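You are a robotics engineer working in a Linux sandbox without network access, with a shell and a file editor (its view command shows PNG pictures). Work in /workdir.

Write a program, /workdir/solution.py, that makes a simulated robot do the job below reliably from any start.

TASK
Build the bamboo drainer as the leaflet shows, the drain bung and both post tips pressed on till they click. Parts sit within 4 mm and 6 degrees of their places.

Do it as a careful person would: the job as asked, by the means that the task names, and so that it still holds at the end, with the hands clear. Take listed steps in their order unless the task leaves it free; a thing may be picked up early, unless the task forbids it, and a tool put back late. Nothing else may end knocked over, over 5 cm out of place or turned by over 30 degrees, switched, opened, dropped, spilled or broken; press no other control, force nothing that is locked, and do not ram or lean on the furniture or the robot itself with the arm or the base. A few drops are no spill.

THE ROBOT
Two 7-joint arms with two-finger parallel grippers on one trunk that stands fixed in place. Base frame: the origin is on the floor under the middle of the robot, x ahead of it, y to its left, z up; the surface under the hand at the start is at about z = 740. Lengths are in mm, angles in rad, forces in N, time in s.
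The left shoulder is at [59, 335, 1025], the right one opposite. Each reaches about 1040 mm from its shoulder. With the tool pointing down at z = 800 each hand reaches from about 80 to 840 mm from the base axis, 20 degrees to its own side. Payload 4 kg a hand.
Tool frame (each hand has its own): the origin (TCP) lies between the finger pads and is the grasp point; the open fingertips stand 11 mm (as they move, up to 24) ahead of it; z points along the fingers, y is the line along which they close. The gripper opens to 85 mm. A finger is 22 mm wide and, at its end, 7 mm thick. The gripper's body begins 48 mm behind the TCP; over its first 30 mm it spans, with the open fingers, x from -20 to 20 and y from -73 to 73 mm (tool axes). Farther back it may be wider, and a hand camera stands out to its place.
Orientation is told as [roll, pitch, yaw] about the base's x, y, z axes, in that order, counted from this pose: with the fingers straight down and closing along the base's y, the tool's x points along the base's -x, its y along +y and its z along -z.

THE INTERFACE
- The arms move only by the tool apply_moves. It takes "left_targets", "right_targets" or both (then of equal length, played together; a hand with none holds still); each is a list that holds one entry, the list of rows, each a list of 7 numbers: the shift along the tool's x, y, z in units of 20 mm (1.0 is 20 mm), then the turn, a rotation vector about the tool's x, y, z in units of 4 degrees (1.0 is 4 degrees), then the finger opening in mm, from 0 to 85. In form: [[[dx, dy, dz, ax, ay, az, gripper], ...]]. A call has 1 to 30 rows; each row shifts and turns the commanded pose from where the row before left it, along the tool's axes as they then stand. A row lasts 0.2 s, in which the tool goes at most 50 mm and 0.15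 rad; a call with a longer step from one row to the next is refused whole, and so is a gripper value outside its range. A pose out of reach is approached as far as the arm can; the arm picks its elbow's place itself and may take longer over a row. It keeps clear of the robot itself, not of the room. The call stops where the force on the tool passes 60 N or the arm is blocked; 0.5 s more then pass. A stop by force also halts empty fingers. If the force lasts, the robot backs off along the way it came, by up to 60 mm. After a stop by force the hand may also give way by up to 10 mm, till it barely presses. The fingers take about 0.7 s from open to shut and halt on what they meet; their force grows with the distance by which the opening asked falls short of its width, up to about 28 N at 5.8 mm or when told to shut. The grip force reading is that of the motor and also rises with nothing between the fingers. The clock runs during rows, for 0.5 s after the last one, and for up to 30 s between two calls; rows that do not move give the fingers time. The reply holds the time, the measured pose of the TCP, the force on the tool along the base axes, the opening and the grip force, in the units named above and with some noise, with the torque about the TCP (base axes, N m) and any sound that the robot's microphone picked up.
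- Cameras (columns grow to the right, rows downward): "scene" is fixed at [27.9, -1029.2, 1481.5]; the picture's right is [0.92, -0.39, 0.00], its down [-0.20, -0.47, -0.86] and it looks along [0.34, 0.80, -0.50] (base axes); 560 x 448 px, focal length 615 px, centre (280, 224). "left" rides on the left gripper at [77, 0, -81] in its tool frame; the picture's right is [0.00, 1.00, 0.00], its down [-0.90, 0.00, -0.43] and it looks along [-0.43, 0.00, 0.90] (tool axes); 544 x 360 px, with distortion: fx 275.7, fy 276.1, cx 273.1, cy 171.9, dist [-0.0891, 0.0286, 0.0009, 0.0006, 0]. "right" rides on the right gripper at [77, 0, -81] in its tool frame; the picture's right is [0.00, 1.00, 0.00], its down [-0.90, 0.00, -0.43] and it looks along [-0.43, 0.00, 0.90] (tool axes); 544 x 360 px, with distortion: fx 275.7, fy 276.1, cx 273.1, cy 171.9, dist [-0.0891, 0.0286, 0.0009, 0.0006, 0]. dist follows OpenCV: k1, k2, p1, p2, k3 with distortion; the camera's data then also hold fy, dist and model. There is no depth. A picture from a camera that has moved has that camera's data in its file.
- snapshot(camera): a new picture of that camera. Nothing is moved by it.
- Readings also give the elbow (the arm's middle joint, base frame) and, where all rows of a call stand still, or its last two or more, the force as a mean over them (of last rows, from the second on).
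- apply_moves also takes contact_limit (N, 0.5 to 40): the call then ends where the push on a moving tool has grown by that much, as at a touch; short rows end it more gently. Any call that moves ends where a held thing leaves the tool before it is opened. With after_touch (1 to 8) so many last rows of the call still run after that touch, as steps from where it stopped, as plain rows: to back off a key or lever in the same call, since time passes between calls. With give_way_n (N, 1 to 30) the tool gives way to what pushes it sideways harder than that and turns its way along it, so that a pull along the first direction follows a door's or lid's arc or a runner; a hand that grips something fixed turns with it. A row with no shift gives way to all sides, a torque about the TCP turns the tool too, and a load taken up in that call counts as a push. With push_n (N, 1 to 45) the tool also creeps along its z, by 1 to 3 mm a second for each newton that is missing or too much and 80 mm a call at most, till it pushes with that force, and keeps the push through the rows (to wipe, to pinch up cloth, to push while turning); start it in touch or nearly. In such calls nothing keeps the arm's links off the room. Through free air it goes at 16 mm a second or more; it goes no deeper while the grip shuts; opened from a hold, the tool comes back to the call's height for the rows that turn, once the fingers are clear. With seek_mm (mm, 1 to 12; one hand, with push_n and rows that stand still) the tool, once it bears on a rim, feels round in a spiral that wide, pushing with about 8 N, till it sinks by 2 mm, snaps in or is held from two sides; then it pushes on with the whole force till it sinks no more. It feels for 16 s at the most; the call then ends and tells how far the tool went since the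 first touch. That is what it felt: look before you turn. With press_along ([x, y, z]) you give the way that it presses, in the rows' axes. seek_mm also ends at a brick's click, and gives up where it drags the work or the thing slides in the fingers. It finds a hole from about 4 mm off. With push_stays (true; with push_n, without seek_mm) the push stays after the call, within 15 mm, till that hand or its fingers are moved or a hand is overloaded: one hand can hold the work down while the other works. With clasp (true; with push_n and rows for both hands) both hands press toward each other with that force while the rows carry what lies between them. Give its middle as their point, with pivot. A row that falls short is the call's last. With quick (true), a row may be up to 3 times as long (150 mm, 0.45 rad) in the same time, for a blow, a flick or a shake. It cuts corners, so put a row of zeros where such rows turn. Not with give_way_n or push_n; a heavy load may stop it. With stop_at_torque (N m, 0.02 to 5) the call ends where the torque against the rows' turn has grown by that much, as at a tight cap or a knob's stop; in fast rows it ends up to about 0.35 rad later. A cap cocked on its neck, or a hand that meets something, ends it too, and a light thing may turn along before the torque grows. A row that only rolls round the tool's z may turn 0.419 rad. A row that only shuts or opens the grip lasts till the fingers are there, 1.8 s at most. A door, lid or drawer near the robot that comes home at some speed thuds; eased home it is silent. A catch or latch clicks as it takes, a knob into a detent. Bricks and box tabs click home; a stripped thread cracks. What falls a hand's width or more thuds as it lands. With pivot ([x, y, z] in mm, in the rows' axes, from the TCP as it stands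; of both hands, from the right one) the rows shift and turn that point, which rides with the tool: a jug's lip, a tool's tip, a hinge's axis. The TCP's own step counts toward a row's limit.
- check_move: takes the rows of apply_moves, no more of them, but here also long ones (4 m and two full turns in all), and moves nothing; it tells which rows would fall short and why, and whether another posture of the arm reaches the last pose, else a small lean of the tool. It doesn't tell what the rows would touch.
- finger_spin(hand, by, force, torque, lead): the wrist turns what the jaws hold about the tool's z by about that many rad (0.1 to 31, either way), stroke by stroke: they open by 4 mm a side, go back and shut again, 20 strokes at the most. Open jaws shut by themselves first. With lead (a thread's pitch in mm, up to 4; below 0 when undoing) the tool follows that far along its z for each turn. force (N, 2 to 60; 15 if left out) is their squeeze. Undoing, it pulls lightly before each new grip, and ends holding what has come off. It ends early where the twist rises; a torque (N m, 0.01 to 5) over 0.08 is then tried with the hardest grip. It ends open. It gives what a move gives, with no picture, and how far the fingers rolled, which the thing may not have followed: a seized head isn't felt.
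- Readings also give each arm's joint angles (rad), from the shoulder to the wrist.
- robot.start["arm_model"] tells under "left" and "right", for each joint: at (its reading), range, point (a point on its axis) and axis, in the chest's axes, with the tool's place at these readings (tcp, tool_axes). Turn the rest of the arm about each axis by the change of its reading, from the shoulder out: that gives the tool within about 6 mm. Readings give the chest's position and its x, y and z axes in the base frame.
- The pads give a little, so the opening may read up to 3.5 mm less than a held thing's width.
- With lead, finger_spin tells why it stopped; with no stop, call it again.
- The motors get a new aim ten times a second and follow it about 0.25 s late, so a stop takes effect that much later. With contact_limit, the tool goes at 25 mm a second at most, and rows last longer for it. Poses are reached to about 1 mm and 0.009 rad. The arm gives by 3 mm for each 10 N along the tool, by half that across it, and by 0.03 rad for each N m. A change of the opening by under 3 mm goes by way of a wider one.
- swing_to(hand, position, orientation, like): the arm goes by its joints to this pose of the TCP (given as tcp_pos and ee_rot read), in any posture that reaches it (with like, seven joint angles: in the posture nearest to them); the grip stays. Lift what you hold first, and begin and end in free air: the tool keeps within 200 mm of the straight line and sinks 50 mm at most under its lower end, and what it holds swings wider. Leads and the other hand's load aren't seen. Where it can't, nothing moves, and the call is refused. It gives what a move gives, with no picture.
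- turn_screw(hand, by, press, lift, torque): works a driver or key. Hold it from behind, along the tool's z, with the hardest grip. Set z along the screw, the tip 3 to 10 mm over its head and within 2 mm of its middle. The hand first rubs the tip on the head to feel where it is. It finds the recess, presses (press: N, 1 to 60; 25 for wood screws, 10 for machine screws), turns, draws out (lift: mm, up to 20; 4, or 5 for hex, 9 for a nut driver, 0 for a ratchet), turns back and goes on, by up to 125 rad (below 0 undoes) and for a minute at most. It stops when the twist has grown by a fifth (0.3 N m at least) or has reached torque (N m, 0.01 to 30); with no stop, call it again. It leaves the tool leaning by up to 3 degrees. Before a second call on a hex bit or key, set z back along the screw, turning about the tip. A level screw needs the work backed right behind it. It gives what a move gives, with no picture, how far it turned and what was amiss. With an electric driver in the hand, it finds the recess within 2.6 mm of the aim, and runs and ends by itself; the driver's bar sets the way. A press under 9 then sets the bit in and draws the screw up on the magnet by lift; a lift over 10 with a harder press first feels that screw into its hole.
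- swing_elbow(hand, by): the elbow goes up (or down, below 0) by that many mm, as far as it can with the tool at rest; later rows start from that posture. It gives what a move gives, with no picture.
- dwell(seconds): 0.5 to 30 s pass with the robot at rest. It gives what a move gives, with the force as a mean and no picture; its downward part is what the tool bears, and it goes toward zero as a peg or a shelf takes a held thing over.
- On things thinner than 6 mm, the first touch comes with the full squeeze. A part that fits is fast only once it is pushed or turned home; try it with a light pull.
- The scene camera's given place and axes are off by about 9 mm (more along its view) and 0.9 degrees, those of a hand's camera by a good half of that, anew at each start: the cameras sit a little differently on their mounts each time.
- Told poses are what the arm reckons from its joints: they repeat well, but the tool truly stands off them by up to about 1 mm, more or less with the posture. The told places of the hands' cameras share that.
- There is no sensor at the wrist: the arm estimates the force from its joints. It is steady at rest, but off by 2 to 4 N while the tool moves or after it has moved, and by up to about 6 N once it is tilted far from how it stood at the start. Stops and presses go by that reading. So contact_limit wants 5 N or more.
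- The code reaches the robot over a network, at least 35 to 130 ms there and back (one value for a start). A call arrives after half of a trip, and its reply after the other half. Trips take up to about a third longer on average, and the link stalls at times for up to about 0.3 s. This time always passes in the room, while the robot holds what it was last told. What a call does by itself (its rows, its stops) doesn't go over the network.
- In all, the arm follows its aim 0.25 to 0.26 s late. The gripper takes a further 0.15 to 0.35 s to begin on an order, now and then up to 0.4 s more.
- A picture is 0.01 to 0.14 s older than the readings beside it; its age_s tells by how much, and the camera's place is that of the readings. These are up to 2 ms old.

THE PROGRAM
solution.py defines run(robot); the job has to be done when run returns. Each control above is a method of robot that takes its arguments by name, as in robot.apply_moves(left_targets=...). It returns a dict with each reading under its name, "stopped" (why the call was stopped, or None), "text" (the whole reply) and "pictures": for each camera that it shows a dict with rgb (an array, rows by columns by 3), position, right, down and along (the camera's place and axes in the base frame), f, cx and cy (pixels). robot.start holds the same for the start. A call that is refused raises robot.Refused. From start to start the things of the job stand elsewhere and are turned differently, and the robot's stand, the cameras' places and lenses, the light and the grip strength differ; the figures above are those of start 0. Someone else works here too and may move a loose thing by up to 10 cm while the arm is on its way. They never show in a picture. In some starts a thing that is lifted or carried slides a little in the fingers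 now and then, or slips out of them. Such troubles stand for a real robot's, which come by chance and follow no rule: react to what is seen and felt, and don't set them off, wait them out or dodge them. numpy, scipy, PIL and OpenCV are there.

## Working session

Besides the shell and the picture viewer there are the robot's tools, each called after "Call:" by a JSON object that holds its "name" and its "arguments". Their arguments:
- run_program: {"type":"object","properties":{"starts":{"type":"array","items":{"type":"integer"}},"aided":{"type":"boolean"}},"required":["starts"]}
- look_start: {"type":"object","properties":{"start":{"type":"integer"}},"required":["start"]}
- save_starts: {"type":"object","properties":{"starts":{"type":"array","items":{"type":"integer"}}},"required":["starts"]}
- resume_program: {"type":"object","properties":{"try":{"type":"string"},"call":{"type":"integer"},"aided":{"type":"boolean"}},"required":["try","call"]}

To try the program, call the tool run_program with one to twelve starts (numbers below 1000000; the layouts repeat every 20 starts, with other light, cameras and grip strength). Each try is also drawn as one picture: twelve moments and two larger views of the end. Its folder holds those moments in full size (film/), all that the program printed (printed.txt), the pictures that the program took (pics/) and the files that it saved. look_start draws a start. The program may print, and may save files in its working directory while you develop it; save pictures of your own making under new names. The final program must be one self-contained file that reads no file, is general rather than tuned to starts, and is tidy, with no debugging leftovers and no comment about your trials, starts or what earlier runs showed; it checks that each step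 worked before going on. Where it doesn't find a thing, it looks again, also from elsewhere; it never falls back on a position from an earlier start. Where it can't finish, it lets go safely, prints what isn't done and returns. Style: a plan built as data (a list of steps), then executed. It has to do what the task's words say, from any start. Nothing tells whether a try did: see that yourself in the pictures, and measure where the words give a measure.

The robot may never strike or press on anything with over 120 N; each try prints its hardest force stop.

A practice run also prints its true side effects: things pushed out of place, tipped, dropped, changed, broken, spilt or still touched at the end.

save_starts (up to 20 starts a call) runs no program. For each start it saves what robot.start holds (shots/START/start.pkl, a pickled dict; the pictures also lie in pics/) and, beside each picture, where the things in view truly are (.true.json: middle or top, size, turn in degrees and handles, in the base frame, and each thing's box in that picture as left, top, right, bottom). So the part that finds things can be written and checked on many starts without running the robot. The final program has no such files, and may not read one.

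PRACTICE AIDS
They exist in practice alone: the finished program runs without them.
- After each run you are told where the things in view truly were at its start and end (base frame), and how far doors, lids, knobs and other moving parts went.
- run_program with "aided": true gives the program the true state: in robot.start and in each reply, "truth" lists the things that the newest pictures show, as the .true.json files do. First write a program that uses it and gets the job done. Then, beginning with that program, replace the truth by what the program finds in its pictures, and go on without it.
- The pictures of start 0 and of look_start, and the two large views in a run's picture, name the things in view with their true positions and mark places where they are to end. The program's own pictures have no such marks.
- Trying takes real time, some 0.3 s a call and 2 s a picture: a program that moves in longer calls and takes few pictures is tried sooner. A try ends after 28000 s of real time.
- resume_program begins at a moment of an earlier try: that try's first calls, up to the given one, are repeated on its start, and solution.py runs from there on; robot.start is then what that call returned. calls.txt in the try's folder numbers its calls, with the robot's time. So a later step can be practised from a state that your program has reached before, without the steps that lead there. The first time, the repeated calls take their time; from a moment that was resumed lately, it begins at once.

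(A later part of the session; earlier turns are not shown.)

```bash
cd /workdir && cat src/g_job.py
```

```text
# ---------------------------------------------------------------- the things on the table

LOOSE = {"base": 1, "rack": 1, "leaflet": 1, "rail": 2, "cup": 1, "divider": 1, "tip": 2, "bung": 1}
SEEN = 0.45                 # the share of a thing's outline that has to lie on edges
OVERVIEW = TABLE + 340
LOOKOUTS = [(330, 320), (560, 320), (560, 70), (330, 70)]


def sure(kind):
    return PARTS[kind].sure if kind in PARTS else SEEN


class Thing:
    """A thing whose pose follows its host: another thing, an arm, or None for the table."""

    def __init__(self, kind, pose, host=None):
        self.kind, self.host, self.lost = kind, host, False
        self.pose = pose

    @property
    def pose(self):
        return self.host.pose @ self.local if self.host else self.local

    @pose.setter
    def pose(self, pose):
        self.local = self.host.pose.inverse() @ pose if self.host else pose

    @property
    def shape(self):
        return (SEATED if isinstance(self.host, Thing) else ANYWHERE)[self.kind]

    @property
    def cloud(self):
        return self.pose(bulk(self.kind))

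    def hand_to(self, host):
        pose, self.host = self.pose, host
        self.pose = pose


class Bench:
    """Knows where the things are, and moves the hands among them."""

    def __init__(self, robot):
        self.arms = [Arm(robot, "right"), Arm(robot, "left")]
        self.things, self.vain_searches = [], 0
        self.ground = np.zeros((0, 3))      # places on the table amid the kit

    @property
    def arm(self):
        """The arm that is at work."""
        return self.arms[0]

    @property
    def held(self):
        return next((thing for thing in self.things if thing.host is self.arm), None)

    @property
    def base(self):
        return self.of_kind("base")[0]

    def of_kind(self, kind):
        return [thing for thing in self.things if thing.kind == kind]

    def clutter(self, *but):
        """The things whose places are known, but for these."""
        def counts(thing):
            return not isinstance(thing, Thing) or not thing.lost and counts(thing.host)

        return Clutter([thing.cloud for thing in self.things if thing not in but and counts(thing)])

    # ---- moving

    def safe_height(self, poses, floor):
        """The height to which lower poses must be raised to keep hand and load clear, and over a floor."""
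        arm, held = self.arm, self.held
        load = [held.local(bulk(held.kind))] if held else []
        body = np.concatenate([*hand_body(round(max(arm.opening, arm.asked))), *load])[::2]
        clutter, z = self.clutter(held), min(pose.p[2] for pose in poses)
        for pose in poses:
            while z < OVERVIEW and (pose.raised(z)(body)[:, 2].min() < floor
                                    or clutter.gaps(pose.raised(z)(body), 18).min() < 18):
                z += 10
        return z

    def travel(self, goal):
        """Takes the hand up as far as the way needs, across, and down to a pose."""
        arm, way = self.arm, self.arm.way(goal, 20)
        movable = [PARTS[thing.kind].top for thing in self.things if thing.kind in PARTS and not thing.host]
        z = self.safe_height(way, TABLE + 15 + max(movable + [45]) if len(way) > 3 else TABLE)
        if z > way[0].p[2] + 3:
            arm.go(way[0].raised(z))
        arm.go(goal.raised(z))
        if z > goal.p[2] + 3:
            arm.go(goal, 5, contact_limit=TOUCH)
        dbg("   travel z", z - TABLE, "j", arm.reading("joint angles"), "elbow", arm.reading("elbow")[2])  # dbg

    def park(self):
        self.travel(Pose((380, self.arm.side * 560, OVERVIEW), facing(self.arm.side * 70 * DEG)))

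    def use(self, arm):
        if arm is not self.arm:
            self.park()
            self.arms.reverse()

    # ---- looking

    def look_from(self, x, y, z, twist=20, back=0):
        """A picture with the hand over a place, or so far back from it, as near as the arm gets."""
        arm = self.arm
        yaw = arm.side * max(arm.side * arm.bearing(Pose((x, y, z), DOWN)) + twist * DEG, 0)
        out = level(x, y, 0, yaw)(-back * X)[:2] - arm.shoulder[:2]
        pose = Pose((*arm.shoulder[:2] + unit(out) * np.clip(flat(out), 170, 620), z), facing(yaw))
        self.travel(pose.raised(self.safe_height([pose], TABLE + 155)))
        return arm.look()

    def look_round(self, shift=0):
        return [self.look_from(x - shift, self.arm.side * (y - shift), OVERVIEW) for x, y in LOOKOUTS]

    def look_over(self, place, height):
        """Pictures of a place from three sides."""
        if not self.held:
            self.use(self.arms[int(self.arm.side * place[1] < -120)])
            self.arm.asked = 85.0
        return [self.look_from(*place[:2], TABLE + height, twist, 60) for twist in (20, 135, 250)]

    def calibrate_arm(self):
        """Fits the hand camera's mount to pictures of the base; gives the pictures and the base's pose."""
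        arm, marks = self.arm, SHAPES["base"][1:]
        for shift in (0, 40, 80):
            views = self.look_round(shift)
            arm.mount = rough_mount(views, arm.mount)
            for base, _ in find_standing("base", remounted(views, arm.mount)):
                views += [self.look_from(*(base.p[:2] - (40, 0)), TABLE + height, twist)
                          for height, twist in ((250, 30), (250, 115), (250, 200), (170, 200), (170, 115), (170, 30))]
                mount, (base,) = calibrate(views, [(marks, base)], arm.mount)
                rails = find_standing("rail", remounted(views, mount))[:2]
                rails = [(SHAPES["rail"], pose.shifted((base.p[2] - TABLE) * Z)) for pose, fit in rails if fit > 0.55]
                mount, (base, *_) = calibrate(views, [(marks, base)] + rails, mount)
                quality = refine(remounted(views, mount), marks, base, ON_TABLE)[1]
                dbg("calibrated", arm.name, quality, mount.p, base.p, base.yaw / DEG, len(rails))  # dbg
                if quality > 0.7:
                    arm.mount = mount
                    return views[:6], base
        raise Trouble("the drainer's base was not found")

    def survey(self):
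        """Calibrates both hands and finds the whole kit."""
        views, centre = [], None
        for arm in self.arms[::-1]:
            self.use(arm)
            seen, base = self.calibrate_arm()
            if centre is None or flat(centre - base.p) > 6:
                views, centre = [], np.r_[base.p[:2], TABLE]
            arm.offset = centre - base.p
            for view in seen:
                view.tool = view.tool.shifted(arm.offset)
            views += remounted(seen, arm.mount)
        for shift in (40, 40, 80, 80, None):
            self.take_stock(views)
            missing = [kind for kind, count in LOOSE.items() if len(self.of_kind(kind)) < count]
            if not missing:
                break
            if not shift:
                raise Trouble(f"not found: {', '.join(missing)}")
            self.use(self.arms[1])
            views = self.look_round(shift)
        kit = np.concatenate([thing.cloud[:, :2] for thing in self.things if thing.kind != "leaflet"])
        sides, places = ConvexHull(kit).equations, AREA[::4, ::4].reshape(-1, 3) + TABLE * Z
        self.ground = places[(places[:, :2] @ sides[:, :2].T + sides[:, 2]).max(1) < -35]

    def take_stock(self, views):
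        for kind, count in LOOSE.items():
            wanted = count - len(self.of_kind(kind))
            if wanted:
                clutter = self.clutter()
                found = find_rack(views, RACK_SLOTS) if kind == "rack" else find_standing(kind, views, clutter)
                for pose in credible(kind, found, clutter, sure(kind))[:wanted]:
                    thing = Thing(kind, pose)
                    riders = [Thing(rider, pose @ Pose(at), thing) for rider, at in RACK_SLOTS if kind == "rack"]
                    self.things += [thing, *riders]

    def locate(self, thing, views):
        """Fits a thing near where it should be; tells whether it is there."""
        thing.lost = False
        before, clutter, play = thing.pose, self.clutter(thing), (2, 2, 0, 0, 0, 0.02)
        guess, _ = best_of(views, thing.shape, before, around(before, 5, 1, np.r_[-1:2] * DEG), clutter)
        pose, quality = refine(views, thing.shape, before, play, clutter=clutter)
        other, better = refine(views, thing.shape, guess, play, clutter=clutter)
        if better > quality + 0.05:
            pose, quality = other, better
        note("locate", thing.kind, views[0], pose, before, quality)  # dbg
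        thing.lost = quality < sure(thing.kind)
        if not thing.lost:
            thing.pose = pose
        return not thing.lost

    def candidates(self, thing, views, place):
        """Where a lost thing may be, as (pose, quality)."""
        if thing.kind in PARTS:
            return find_fallen(thing.kind, views, place, self.clutter())
        if thing.kind == "rack":
            return find_rack(views, [(rider.kind, rider.local.p) for rider in self.things if rider.host is thing])
        return find_standing(thing.kind, views, self.clutter())

    def search(self, thing):
        """Finds a thing again: moved along with what it sits in, near where it was, or anywhere amid the kit."""
        dbg(" SEARCH", thing.kind, thing.pose.p)  # dbg
        if thing.host:
            self.search(thing.host)
        last, views = thing.pose.p, self.look_over(thing.pose.p, 260)
        if self.locate(thing, views):
            return
        low, high = self.ground.min(0), self.ground.max(0)
        others = box((low[0] + 60, high[0] - 60), np.linspace(low[1], high[1], 4), [TABLE])
        for place in [last, *sorted(others, key=lambda place: flat(place - last))]:
            views = views if place is last else self.look_over(place, 260)
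            for pose in credible(thing.kind, self.candidates(thing, views, place), self.clutter(), 0.8 * sure(thing.kind))[:2]:
                if thing.kind in PARTS:
                    near = self.look_over(pose(middle(thing.kind)), 170)
                    pose, quality = fit_fallen(thing.kind, near, pose, self.clutter())
                    note("fallen", thing.kind, near[0], pose, pose, quality)  # dbg
                    dbg("   tilt", pose.tilt / DEG, "bed", pose(bulk(thing.kind))[:, 2].min())  # dbg
                    if quality < sure(thing.kind):
                        continue
                thing.host, thing.local, thing.lost = None, pose, False
                return
        self.vain_searches += 1
        raise Trouble(f"the {thing.kind} was not found again")

    def measure_held(self, view, way=Z, pivot=PADS):
        """Fits the held part's pose in the fingers, where it may have slid along a way and tipped about a pivot."""
        arm, thing, views = self.arm, self.held, []
        if arm.opening < 5:
            raise Trouble(f"the {thing.kind} slipped out of the fingers")
        pose, quality = fit_held([view.in_tool_frame()], thing.kind, thing.local)
        note("held", thing.kind, view, view.tool @ pose, thing.pose, quality, view.tool @ PADS)  # dbg
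        if quality < SEEN:
            for rise in (40, 25):
                arm.rise(rise)
                views.append(arm.look().in_tool_frame())
            pose, quality = fit_slid(views, thing.kind, thing.local, way, pivot)
            note("slid", thing.kind, view, arm.pose @ pose, thing.pose, quality, arm.pose @ PADS)  # dbg
            arm.go(view.tool, 5, contact_limit=TOUCH)
        if quality >= SEEN:
            thing.local = pose

    # ---- taking and putting down

    def free_spots(self, thing, count=8):
        """The places amid the kit, on the table or the base's floor, that have the most room."""
        on_base = (np.abs(self.base.pose.inverse()(self.ground)[:, :2]) < (150, 100)).all(1)
        places, spots = self.ground + FLOOR * on_base[:, None] * Z, []
        room = np.minimum(self.clutter(thing).gaps(places + 5 * Z, 80),
                          np.linalg.norm(places - self.base.pose((*DRAIN, FLOOR)), axis=1) - 13)
        while len(spots) < count and (not spots or room.max() > 25):
            spots.append(places[room.argmax()])
            room[np.linalg.norm(places - spots[-1], axis=1) < 60] = 0
        return spots

    def pick(self, thing, arm, tool, width):
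        """Takes a part with the tool in this pose; tells whether the part was still there."""
        grasp = thing.pose.inverse() @ tool
        clear = thing.cloud[:, 2].max() - lowest_finger(tool, width)
        self.use(arm)
        arm.asked = opening_for(width)
        self.travel(tool.shifted((clear + 26) * Z))
        if not self.locate(thing, [arm.look()]):
            return False
        tool = thing.pose @ grasp
        arm.go(tool.shifted((clear + 3) * Z), 5, contact_limit=TOUCH)
        if arm.move(tool, 5, contact_limit=TOUCH):
            arm.ease()
            if np.linalg.norm(arm.pose.p - tool.p) > 6:
                arm.shunned.append(tool)
                raise Trouble(f"the fingers did not get around the {thing.kind}")
        arm.grip(0)
        miss = tool.inverse() @ arm.pose
        dbg("   shut", arm.opening, arm.reading("finger_force"), "miss", miss.p, "force", arm.reading("contact_force"))  # dbg
        if abs(arm.opening - width) > 3.5:
            raise Trouble(f"the fingers shut to {arm.opening:.0f} mm on the {thing.kind}")
        miss = Pose(miss.p * (1, 0, 1), turn(Rotation.from_matrix(miss.R).as_rotvec() * Y))
        thing.host, thing.local = arm, (grasp @ miss).inverse()
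        arm.rise(30)
        return True

    def let_go(self, host=None):
        arm, thing = self.arm, self.held
        thing.hand_to(host)
        arm.grip(opening_for(round(arm.opening)))
        arm.rise(thing.cloud[:, 2].max() - lowest_finger(arm.pose, arm.opening) + 22)

    def put_down(self, tool):
        self.travel(tool.shifted(25 * Z))
        self.arm.move(tool.shifted(-3 * Z), 2, contact_limit=TOUCH)
        self.arm.ease()
        dbg("   put down", self.arm.pose.p - tool.p, self.held.pose.tilt / DEG)  # dbg
        self.let_go()

    def turn_over(self, thing):
        """Takes a fallen part and puts it down upright, or else in a pose from which that is easier."""
        spots = self.free_spots(thing)
        arm, tool, goal = choose_turning(self.arms, thing.kind, thing.pose, spots, self.clutter(thing))
        if self.pick(thing, arm, tool, FALLEN[thing.kind].width):
            self.put_down(goal)
            thing.lost = True

    def back_off(self):
        """Gets the hand free after something went wrong."""
        arm, held = self.arm, self.held
        with suppress(Trouble):
            arm.ease()
            if not held and arm.asked < arm.opening + 2:
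                arm.grip(arm.opening + 12)
            arm.rise(50)
        if held and arm.opening < 5:
            held.hand_to(None)
            held.lost = True

    def withdraw(self):
        """Puts down what the hand still holds, and takes the hand away."""
        arm, held = self.arm, self.held
        with suppress(Trouble):
            if held:
                grasp = held.local.inverse()
                _, pose = easiest_spot(arm, held.kind, held.pose.R, grasp, round(arm.opening), self.free_spots(held),
                                       self.clutter(held))
                self.put_down(pose @ grasp)
        with suppress(Trouble):
            self.park()


# ---------------------------------------------------------------- building

class Job(Bench):
    def __init__(self, robot):
        super().__init__(robot)
        self.built = {}

    def host(self, step):
        return self.base if step.host == "base" else self.built[step.host]

    def seat(self, step):
        """Where the step's part belongs. A round host passes on the turn of the base."""
        host = self.host(step)
        return level(*host.pose(step.seat), (host if host.kind == "rail" else self.base).pose.yaw)

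    def miss(self, thing, step):
        """The part's pose as seen from its seat."""
        return self.seat(step).inverse() @ thing.pose

    def fetch(self, thing, step):
        """Gets a part into a hand, upright."""
        for _ in range(8):
            if thing.lost:
                self.search(thing)
            if thing.pose.tilt > 8 * DEG:
                self.turn_over(thing)
                continue
            arm, tool = choose_grasp(self.arms, thing.kind, thing.pose, self.seat(step), self.clutter(thing))
            if self.pick(thing, arm, tool, PARTS[thing.kind].width):
                return
        raise Trouble(f"the {thing.kind} could not be taken")

    def line_up(self, thing, step):
        """Brings the held part over its seat and measures both; gives the tool's pose for the seated part."""
        arm, host = self.arm, self.host(step)
        for _ in range(4):
            turned = easiest_turn(arm, thing.kind, self.seat(step), thing.local.inverse(), self.clutter(thing))[1]
            spin = self.seat(step).inverse() @ turned
            self.travel((turned @ thing.local.inverse()).shifted((PARTS[thing.kind].depth + 28) * Z))
            view = arm.look()
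            found = self.locate(host, [view])
            self.measure_held(view)
            if not found:
                self.search(host)
            elif flat(self.miss(thing, step).p) < 10 and thing.pose.tilt < 6 * DEG:
                return self.seat(step) @ spin @ thing.local.inverse()
        raise Trouble(f"the {thing.kind} did not come over its place")

    def insert(self, thing, step):
        arm, part, seated = self.arm, PARTS[thing.kind], self.line_up(thing, step)
        home = 4.5 if part.clicks else 3
        arm.clicks = 0
        for height in (part.depth + 10, part.depth + 3, -3):
            if arm.move(seated.shifted(height * Z), 4 if height > 0 else 2, contact_limit=TOUCH):
                break
        dbg("   down", self.miss(thing, step).p, arm.reading("contact_force"))  # dbg
        sank = arm.press(12, seek_mm=4) if self.miss(thing, step).p[2] > home else arm.press(12)
        height = self.miss(thing, step).p[2]
        dbg("   in", self.miss(thing, step).p, arm.reading("contact_force"))  # dbg
        if height > home and not sank and not (part.clicks and arm.clicks):
            arm.shunned.append(seated)
            arm.rise(part.depth + 20 - height)
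            if abs(height - part.depth) < 8:
                # It bore on the rim, which tells how far it stands out of the fingers.
                thing.pose = thing.pose.shifted((part.depth - height) * Z)
                self.measure_held(arm.look(), X, Pose(thing.local.p))
            raise Trouble(f"the {thing.kind} did not go in")
        for force, options in ((16, {"seek_mm": 4}), (20, {})):
            if part.clicks and not arm.clicks:
                arm.press(force, **options)

    def press_on_top(self, thing):
        """Presses a part home with the shut fingertips."""
        arm = self.arm
        touch = Pose(thing.pose(PARTS[thing.kind].top * Z), arm.pose.R) @ Pose(-reach_of_fingers(0) * Z)
        self.travel(touch.shifted(22 * Z))
        arm.grip(0)
        arm.move(touch.shifted(-3 * Z), 2, contact_limit=TOUCH)
        for force in (25, 40):
            if not arm.clicks:
                arm.press(force)
        arm.rise(25)
        arm.grip(opening_for(PARTS[thing.kind].width))

    def height_in_seat(self, thing, step, views):
        """How high over its seat the pictures show a part; endless if it isn't lined up with it."""
        seat, clutter = self.seat(step), self.clutter(thing)
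        heights = [seat.shifted(z * Z) for z in np.arange(min(PARTS[thing.kind].depth, 22) + 2)]
        fits = [refine(views, thing.shape, guess, (0.5, 0.5, 1.5, 0.01, 0.01, 0.02), clutter=clutter)
                for guess in (seat, best_of(views, thing.shape, seat, heights, clutter)[0])]
        pose, quality = fits[fits[1][1] > fits[0][1] + 0.1]
        note("sits", thing.kind, views[0], pose, seat, quality)  # dbg
        miss = seat.inverse() @ pose
        twist = abs(miss.yaw) if PARTS[thing.kind].period else 0
        if quality < SEEN or flat(miss.p) > 3 or max(miss.tilt, twist) > 5 * DEG:
            return np.inf
        thing.pose = pose
        return miss.p[2]

    def check(self, thing, step):
        """Sees that a part is home, and presses on one that has not clicked yet."""
        arm, part = self.arm, PARTS[thing.kind]
        height = self.height_in_seat(thing, step, [arm.look()])
        if part.clicks and arm.clicks:
            return
        if height > 3:
            views = self.look_over(self.seat(step).p, 190)
            self.locate(self.base, views)
            height = self.height_in_seat(thing, step, views)
        if part.clicks and height < part.depth:
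            self.arm.clicks = 0
            self.press_on_top(thing)
            if self.arm.clicks:
                return
            height = self.height_in_seat(thing, step, [self.arm.look()])
        if height > (1.2 if part.clicks else 3):
            thing.lost = np.isinf(height)
            thing.hand_to(None if thing.lost else thing.host)
            raise Trouble(f"the {thing.kind} does not sit in its place")

    def carry_out(self, step):
        dbg("STEP", step.name)  # dbg
        thing = next(thing for thing in self.of_kind(step.kind) if thing not in self.built.values())
        for _ in range(6):
            try:
                if not self.held:
                    self.fetch(thing, step)
                self.insert(thing, step)
                self.let_go(self.host(step))
                self.check(thing, step)
                self.built[step.name] = thing
                return
            except Trouble as why:
                print(f"{step.name}: {why}")
                dbg("TROUBLE", why)  # dbg
                self.back_off()
                if self.vain_searches > 1:
                    break
        raise Trouble(f"the {step.name} could not be fitted")


def run(robot):
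    job = Job(robot)
    try:
        job.survey()
        for step in PLAN:
            if dev_skip(job, step): continue  # dbg
            job.carry_out(step)
    except Trouble as why:
        print(f"Stopped: {why}. Not done: {', '.join(step.name for step in PLAN if step.name not in job.built)}.")
    checkpoint(job)  # dbg
    job.withdraw()
```

```bash
cd /workdir && cat src/c_view.py
```

```text
# ---------------------------------------------------------------- the gripper's shape

def reach_of_fingers(opening):
    """How far the fingertips stand ahead of the TCP."""
    return np.sqrt(57.15 ** 2 - (opening / 2 - 5.2) ** 2) - 33.0


def finger_pieces(opening):
    """The two fingers as convex pieces in the tool frame."""
    w, tip = opening / 2, reach_of_fingers(opening)
    pieces = [[(x, y, z) for x, z in ((7.5, tip), (11, tip - 3), (11, tip - 38)) for y in (w, w + 7)],
              [(8, w + 7, tip - 6), (8, w + 13, tip - 10), (8, w + 15, tip - 38), (8, w + 7, tip - 38)],
              [(19.5, w + 2, tip - 40), (19.5, w + 15, tip - 39), (19.5, 19, -78), (19.5, 6, -74)],
              [(14, w + 15, tip - 42), (14, w + 30, tip - 46), (14, 64 + w / 5, -68), (14, w + 15, -75)]]
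    return [np.r_[np.multiply(piece, (1, side, 1)), np.multiply(piece, (-1, side, 1))]
            for piece in pieces for side in (-1, 1)]


# ---------------------------------------------------------------- pictures

TONES = ["teal", "wood", "orange", "dark", "light", "any"]


def sample(image, uv):
    """The image's values at these (column, row) places."""
    spots = uv.reshape(-1, uv.shape[-2], 2).astype(np.float32)
    values = cv2.remap(image, spots, None, cv2.INTER_LINEAR, borderMode=cv2.BORDER_REPLICATE)
    return values.reshape(uv.shape[:-1] + image.shape[2:])


def colour_cast(rgb):
    """The colour that the grey table has in this picture."""
    pixels = rgb[:rgb.shape[0] * 3 // 5].reshape(-1, 3).astype(float)
    top = pixels.max(1)
    grey = pixels[(np.ptp(pixels, axis=1) < 0.25 * top) & (top > 0.55 * np.percentile(top, 90)) & (top < 253)]
    return np.median(grey / grey.mean(1, keepdims=True), axis=0) if len(grey) > 500 else np.ones(3)


class View:
    """A hand camera's picture, with the pose of the tool that took it."""

    def __init__(self, picture, tool, opening, mount, cast):
        self.tool, self.opening = tool, opening
        self.focal = np.array([picture["f"], picture.get("fy", picture["f"])])
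        self.centre = np.array([picture["cx"], picture["cy"]])
        self.dist = np.array(picture.get("dist", np.zeros(5)), float)
        self.rgb = cv2.GaussianBlur((picture["rgb"] / cast).astype(np.float32), (0, 0), 0.6)
        self.size = np.array(self.rgb.shape[1::-1])
        r, g, b = np.moveaxis(self.rgb, 2, 0)
        top = self.rgb.max(2) + 8
        light = np.log((self.rgb.mean(2) + 8) / np.percentile(top, 90)) / 0.2
        tones = [np.clip((np.minimum(g, b) - r - np.maximum(b - 1.3 * g, 0)) / top / 0.22 - 0.2, 0, 1),
                 np.clip((np.minimum(r, g) - b) / top / 0.16 - 0.5, 0, 1),
                 np.clip((r - g) / top / 0.15 - 1.9, 0, 1) * np.clip((g - b) / top / 0.1 - 0.3, 0, 1),
                 -light]
        self.tones = np.stack(tones, 2).astype(np.float32)
        self.remount(mount)

    def remount(self, mount):
        self.camera = self.tool @ mount
        self.fingers = self.cover([self.tool(piece) for piece in finger_pieces(self.opening)], 2)

    def in_tool_frame(self):
        view = copy(self)
        view.tool, view.camera = Pose(), self.tool.inverse() @ self.camera
        return view

    def tone(self, name):
        return self.tones[..., TONES.index(name)]

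    def slopes(self, points, camera=None):
        local = (camera or self.camera).inverse()(points)
        return local[..., :2] / np.maximum(local[..., 2:], 10)

    def project(self, points, camera=None):
        x, y = np.moveaxis(np.clip(self.slopes(points, camera), -3, 3), -1, 0)
        k1, k2, p1, p2, k3 = self.dist
        r2 = np.minimum(x * x + y * y, 2.2)
        radial = 1 + r2 * (k1 + r2 * (k2 + r2 * k3))
        bent = [x * radial + 2 * p1 * x * y + p2 * (r2 + 2 * x * x),
                y * radial + p1 * (r2 + 2 * y * y) + 2 * p2 * x * y]
        return np.stack(bent, -1) * self.focal + self.centre

    def on_plane(self, uv, z):
        """Where the sight lines of these pixels meet the level plane at this height."""
        slopes = ((np.asarray(uv, float) - self.centre) / self.focal).reshape(-1, 1, 2)
        slopes = cv2.undistortPoints(slopes, np.eye(3), self.dist)[:, 0]
        rays = np.c_[slopes, np.ones(len(slopes))] @ self.camera.R.T
        return self.camera.p + rays * (z - self.camera.p[2]) / np.minimum(rays[:, 2:], -0.05)

    def cover(self, pieces, margin=0):
        """The mask of the pixels that these convex pieces cover."""
        mask = np.zeros(self.rgb.shape[:2], np.uint8)
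        for piece in pieces:
            cv2.fillConvexPoly(mask, cv2.convexHull(np.round(self.project(piece)).astype(np.int32)), 1)
        return cv2.dilate(mask, np.ones((2 * margin + 1, 2 * margin + 1), np.uint8))

    def speckle(self, points):
        """The mask of the pixels near those of these points."""
        uv = np.round(self.project(points)).astype(int)
        mask = np.zeros(self.rgb.shape[:2], np.uint8)
        mask[tuple(uv[((uv >= 0) & (uv < self.size)).all(1)].T[::-1])] = 1
        return cv2.dilate(mask, np.ones((5, 5), np.uint8)).astype(np.float32)

    def shows(self, uv):
        """Which of these pixels lie in the picture and beside the fingers."""
        return ((uv > 3) & (uv < self.size - 4)).all(-1) & (sample(self.fingers, uv) == 0)

    def evidence(self, uv, normals, tones):
        """How much it looks, from 0 to 1, as if outlines of these tones ran through these pixels."""
        inner, outer = uv - 1.5 * normals, uv + 1.5 * normals
        step = sample(self.tones, inner) - sample(self.tones, outer)
        a, b = sample(self.rgb, inner), sample(self.rgb, outer)
        change = np.linalg.norm((a - b) / (a + b + 30), axis=-1, keepdims=True) / 0.12
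        steps = np.concatenate([step[..., :3] * 2, step[..., 3:], -step[..., 3:], change], -1)
        chosen = np.broadcast_to(tones, uv.shape[:-1])[..., None]
        return np.clip(np.take_along_axis(steps, chosen, -1)[..., 0], 0, 1)

    def edges(self, tone, heading):
        """An image of the evidence for outlines of a tone that face this way, spread by a pixel or two."""
        pixels = np.stack(np.meshgrid(*map(np.arange, self.size)), -1)
        normal = np.array([np.cos(heading), np.sin(heading)], np.float32)
        du, dv = (cv2.Sobel(self.rgb, -1, *order) for order in ((1, 0), (0, 1)))
        square = ((du * normal[0] + dv * normal[1]) ** 2).sum(2) / ((du ** 2 + dv ** 2).sum(2) + 1)
        image = self.evidence(pixels, normal, tone) * np.clip(3 * square - 1.7, 0, 1)
        return cv2.GaussianBlur(cv2.dilate(cv2.blur(image, (3, 3)), None), (0, 0), 1.0)


def remounted(views, mount):
    for view in views:
        view.remount(mount)
    return views


# ---------------------------------------------------------------- fitting shapes to pictures

def outline(view, shape, pose, clutter=None, spacing=2.5):
    """The visible outline of a shape: its points (own frame), their outward normals (picture) and tones."""
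    found, eye = [(np.zeros((0, 3)), np.zeros((0, 2)), np.zeros(0, int))], pose.inverse()(view.camera.p)
    for tone, pieces in shape:
        pieces = [p for p in pieces if np.ptp(p[:, 2]) or unit(eye - p[0])[2] * (1 if p[0, 2] else -1) > 0.2]
        flats = [(view.slopes(pose(piece)) * view.focal).astype(np.float32) for piece in pieces]
        hulls = [cv2.convexHull(f, returnPoints=False)[:, 0] for f in flats]
        hulls = [np.append(hull, hull[0]) for hull in hulls]
        for i, piece in enumerate(pieces):
            corners, rim = piece[hulls[i]], flats[i][hulls[i]]
            run = np.r_[0, np.cumsum(np.linalg.norm(np.diff(rim, axis=0), axis=1))]
            at = np.linspace(0, run[-1], int(np.clip(run[-1] / spacing, 12, 240)), endpoint=False)
            behind, points, ahead = (np.stack([np.interp((at + d) % run[-1], run, c) for c in corners.T], 1)
                                     for d in (-0.5, 0, 0.5))
            along = unit(view.project(pose(ahead)) - view.project(pose(behind)))
            keep = view.shows(view.project(pose(points)))
            spots = view.slopes(pose(points)) * view.focal
            for j in set(range(len(pieces))) - {i}:
                other = flats[j][hulls[j]]
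                if (other.min(0) < rim.max(0)).all() and (other.max(0) > rim.min(0)).all():
                    outward = unit(np.diff(other, axis=0))[:, ::-1] * (1, -1)
                    keep &= ((spots[:, None] - other[:-1]) * outward).sum(2).max(1) > 0.7
            found.append((points[keep], along[keep, ::-1] * (1, -1), np.full(keep.sum(), TONES.index(tone))))
    points, normals, tones = (np.concatenate(column) for column in zip(*found))
    keep = ~clutter.hides(view.camera.p, pose(points)) if clutter else slice(None)
    return points[keep], normals[keep], tones[keep]


def nearest_edges(view, uv, normals, tones, width):
    """For each outline pixel: how far along its normal the fitting edge lies, and how clear that is."""
    steps = np.arange(-width - 0.25, width + 0.3, 0.25)
    spots = uv + steps[:, None, None] * normals
    slope = np.linalg.norm(sample(view.rgb, spots + 0.7 * normals) - sample(view.rgb, spots - 0.7 * normals), axis=2)
    slope = cv2.GaussianBlur(slope, (1, 7), 1.5, borderType=cv2.BORDER_REPLICATE)
    before, here, after = slope[:-2], slope[1:-1], slope[2:]
    clear = view.evidence(spots[1:-1], normals, tones) * ((here >= before) & (here > after))
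    best = (clear * np.sqrt(here) / (1 + (steps[1:-1, None] / width) ** 2)).argmax(0), np.arange(len(uv))
    peak = 0.125 * (after[best] - before[best]) / np.maximum(2 * here[best] - before[best] - after[best], 1e-3)
    return steps[1:-1][best[0]] + np.clip(peak, -0.125, 0.125), clear[best]


class Match:
    """A shape's outline, tied to the edges near it in one picture."""

    def __init__(self, view, shape, pose, width, clutter=None):
        self.view = view
        self.points, self.normals, self.tones = outline(view, shape, pose, clutter)
        self.edges, self.clear = np.zeros((0, 2)), np.zeros(0)
        if len(self.points):
            uv = view.project(pose(self.points))
            off, self.clear = nearest_edges(view, uv, self.normals, self.tones, width)
            self.edges = uv + off[:, None] * self.normals

    def misses(self, pose, camera=None):
        return ((self.view.project(pose(self.points), camera) - self.edges) * self.normals).sum(1)

    def borrowed(self, clutter):
        """Which of the edges may as well be those of other things."""
        return sample(self.view.speckle(clutter.tree.data), self.edges) * (self.tones == TONES.index("any"))

    def hits(self, pose):
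        return (np.abs(self.misses(pose)) < 1.0) * np.minimum(2 * self.clear, 1)


def nudged(pose, change, frame):
    """The pose, shifted along and turned about the axes of a frame."""
    return frame @ Pose(change[:3], turn(change[3:])) @ frame.inverse() @ pose


def refine(views, shape, pose, play, frame=None, clutter=None, widths=(3.0, 2.0, 1.5)):
    """Fits a pose to the nearby edges; gives it with the share of the outline that lies on an edge.

    play tells how far it may well shift along, and turn about, the axes of the frame."""
    frame = frame or Pose(pose.p)
    play = np.array(play, float)
    spread = np.diag(play)[:, play > 0]
    x, fitted = np.zeros(1 + spread.shape[1]), pose
    for width in widths:
        matches = [Match(view, shape, fitted, width, clutter) for view in views]
        count = sum(len(match.points) for match in matches)
        if count < 8:
            return pose, 0.0

        def residuals(x):
            # Neighbouring pixels err alike, and blur makes a whole outline look wider or narrower.
            moved, swell = nudged(pose, spread @ x[1:], frame), 0.4 * x[0]
            misses = np.concatenate([(match.misses(moved) + swell) * match.clear for match in matches])
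            softened = np.sign(misses) * width / 4 * np.sqrt(np.log1p((4 * misses / width) ** 2))
            return np.r_[softened / 0.3 * np.sqrt(min(30 * len(views) / count, 1)), x]

        x = least_squares(residuals, x, max_nfev=15, ftol=1e-4).x
        fitted = nudged(pose, spread @ x[1:], frame)
    return fitted, float(np.concatenate([match.hits(fitted) for match in matches]).mean())


def support(views, shape, pose, candidates, clutter=None, spacing=5.0, ends=0.0):
    """How much evidence the outline has in each of the candidate poses near a pose.

    With ends, only those parts of the outline count that face up or down the picture by that much."""
    turns, places = np.array([c.R for c in candidates]), np.array([c.p for c in candidates])
    total, count = np.zeros(len(candidates)), 0
    for view in views:
        points, normals, tones = outline(view, shape, pose, clutter, spacing)
        keep = np.abs(normals[:, 1]) >= ends
        if keep.any():
            uv = view.project(np.einsum("cij,pj->cpi", turns, points[keep]) + places[:, None])
            total += (view.evidence(uv, normals[keep], tones[keep]) * view.shows(uv)).sum(1)
            count += keep.sum()
    return total / max(count, 8)


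def best_of(views, shape, pose, candidates, clutter=None):
    scores = support(views, shape, pose, candidates, clutter)
    return candidates[scores.argmax()], scores.max()


def around(pose, radius, step, yaws=(0.0,)):
    """A grid of poses, shifted and turned in the level plane."""
    line = np.arange(-radius, radius + step / 2, step)
    return [Pose(pose.p + (x, y, 0), R) for R in [turn(yaw * Z) @ pose.R for yaw in yaws]
            for x, y in product(line, line) if np.hypot(x, y) <= radius + step / 2]
```

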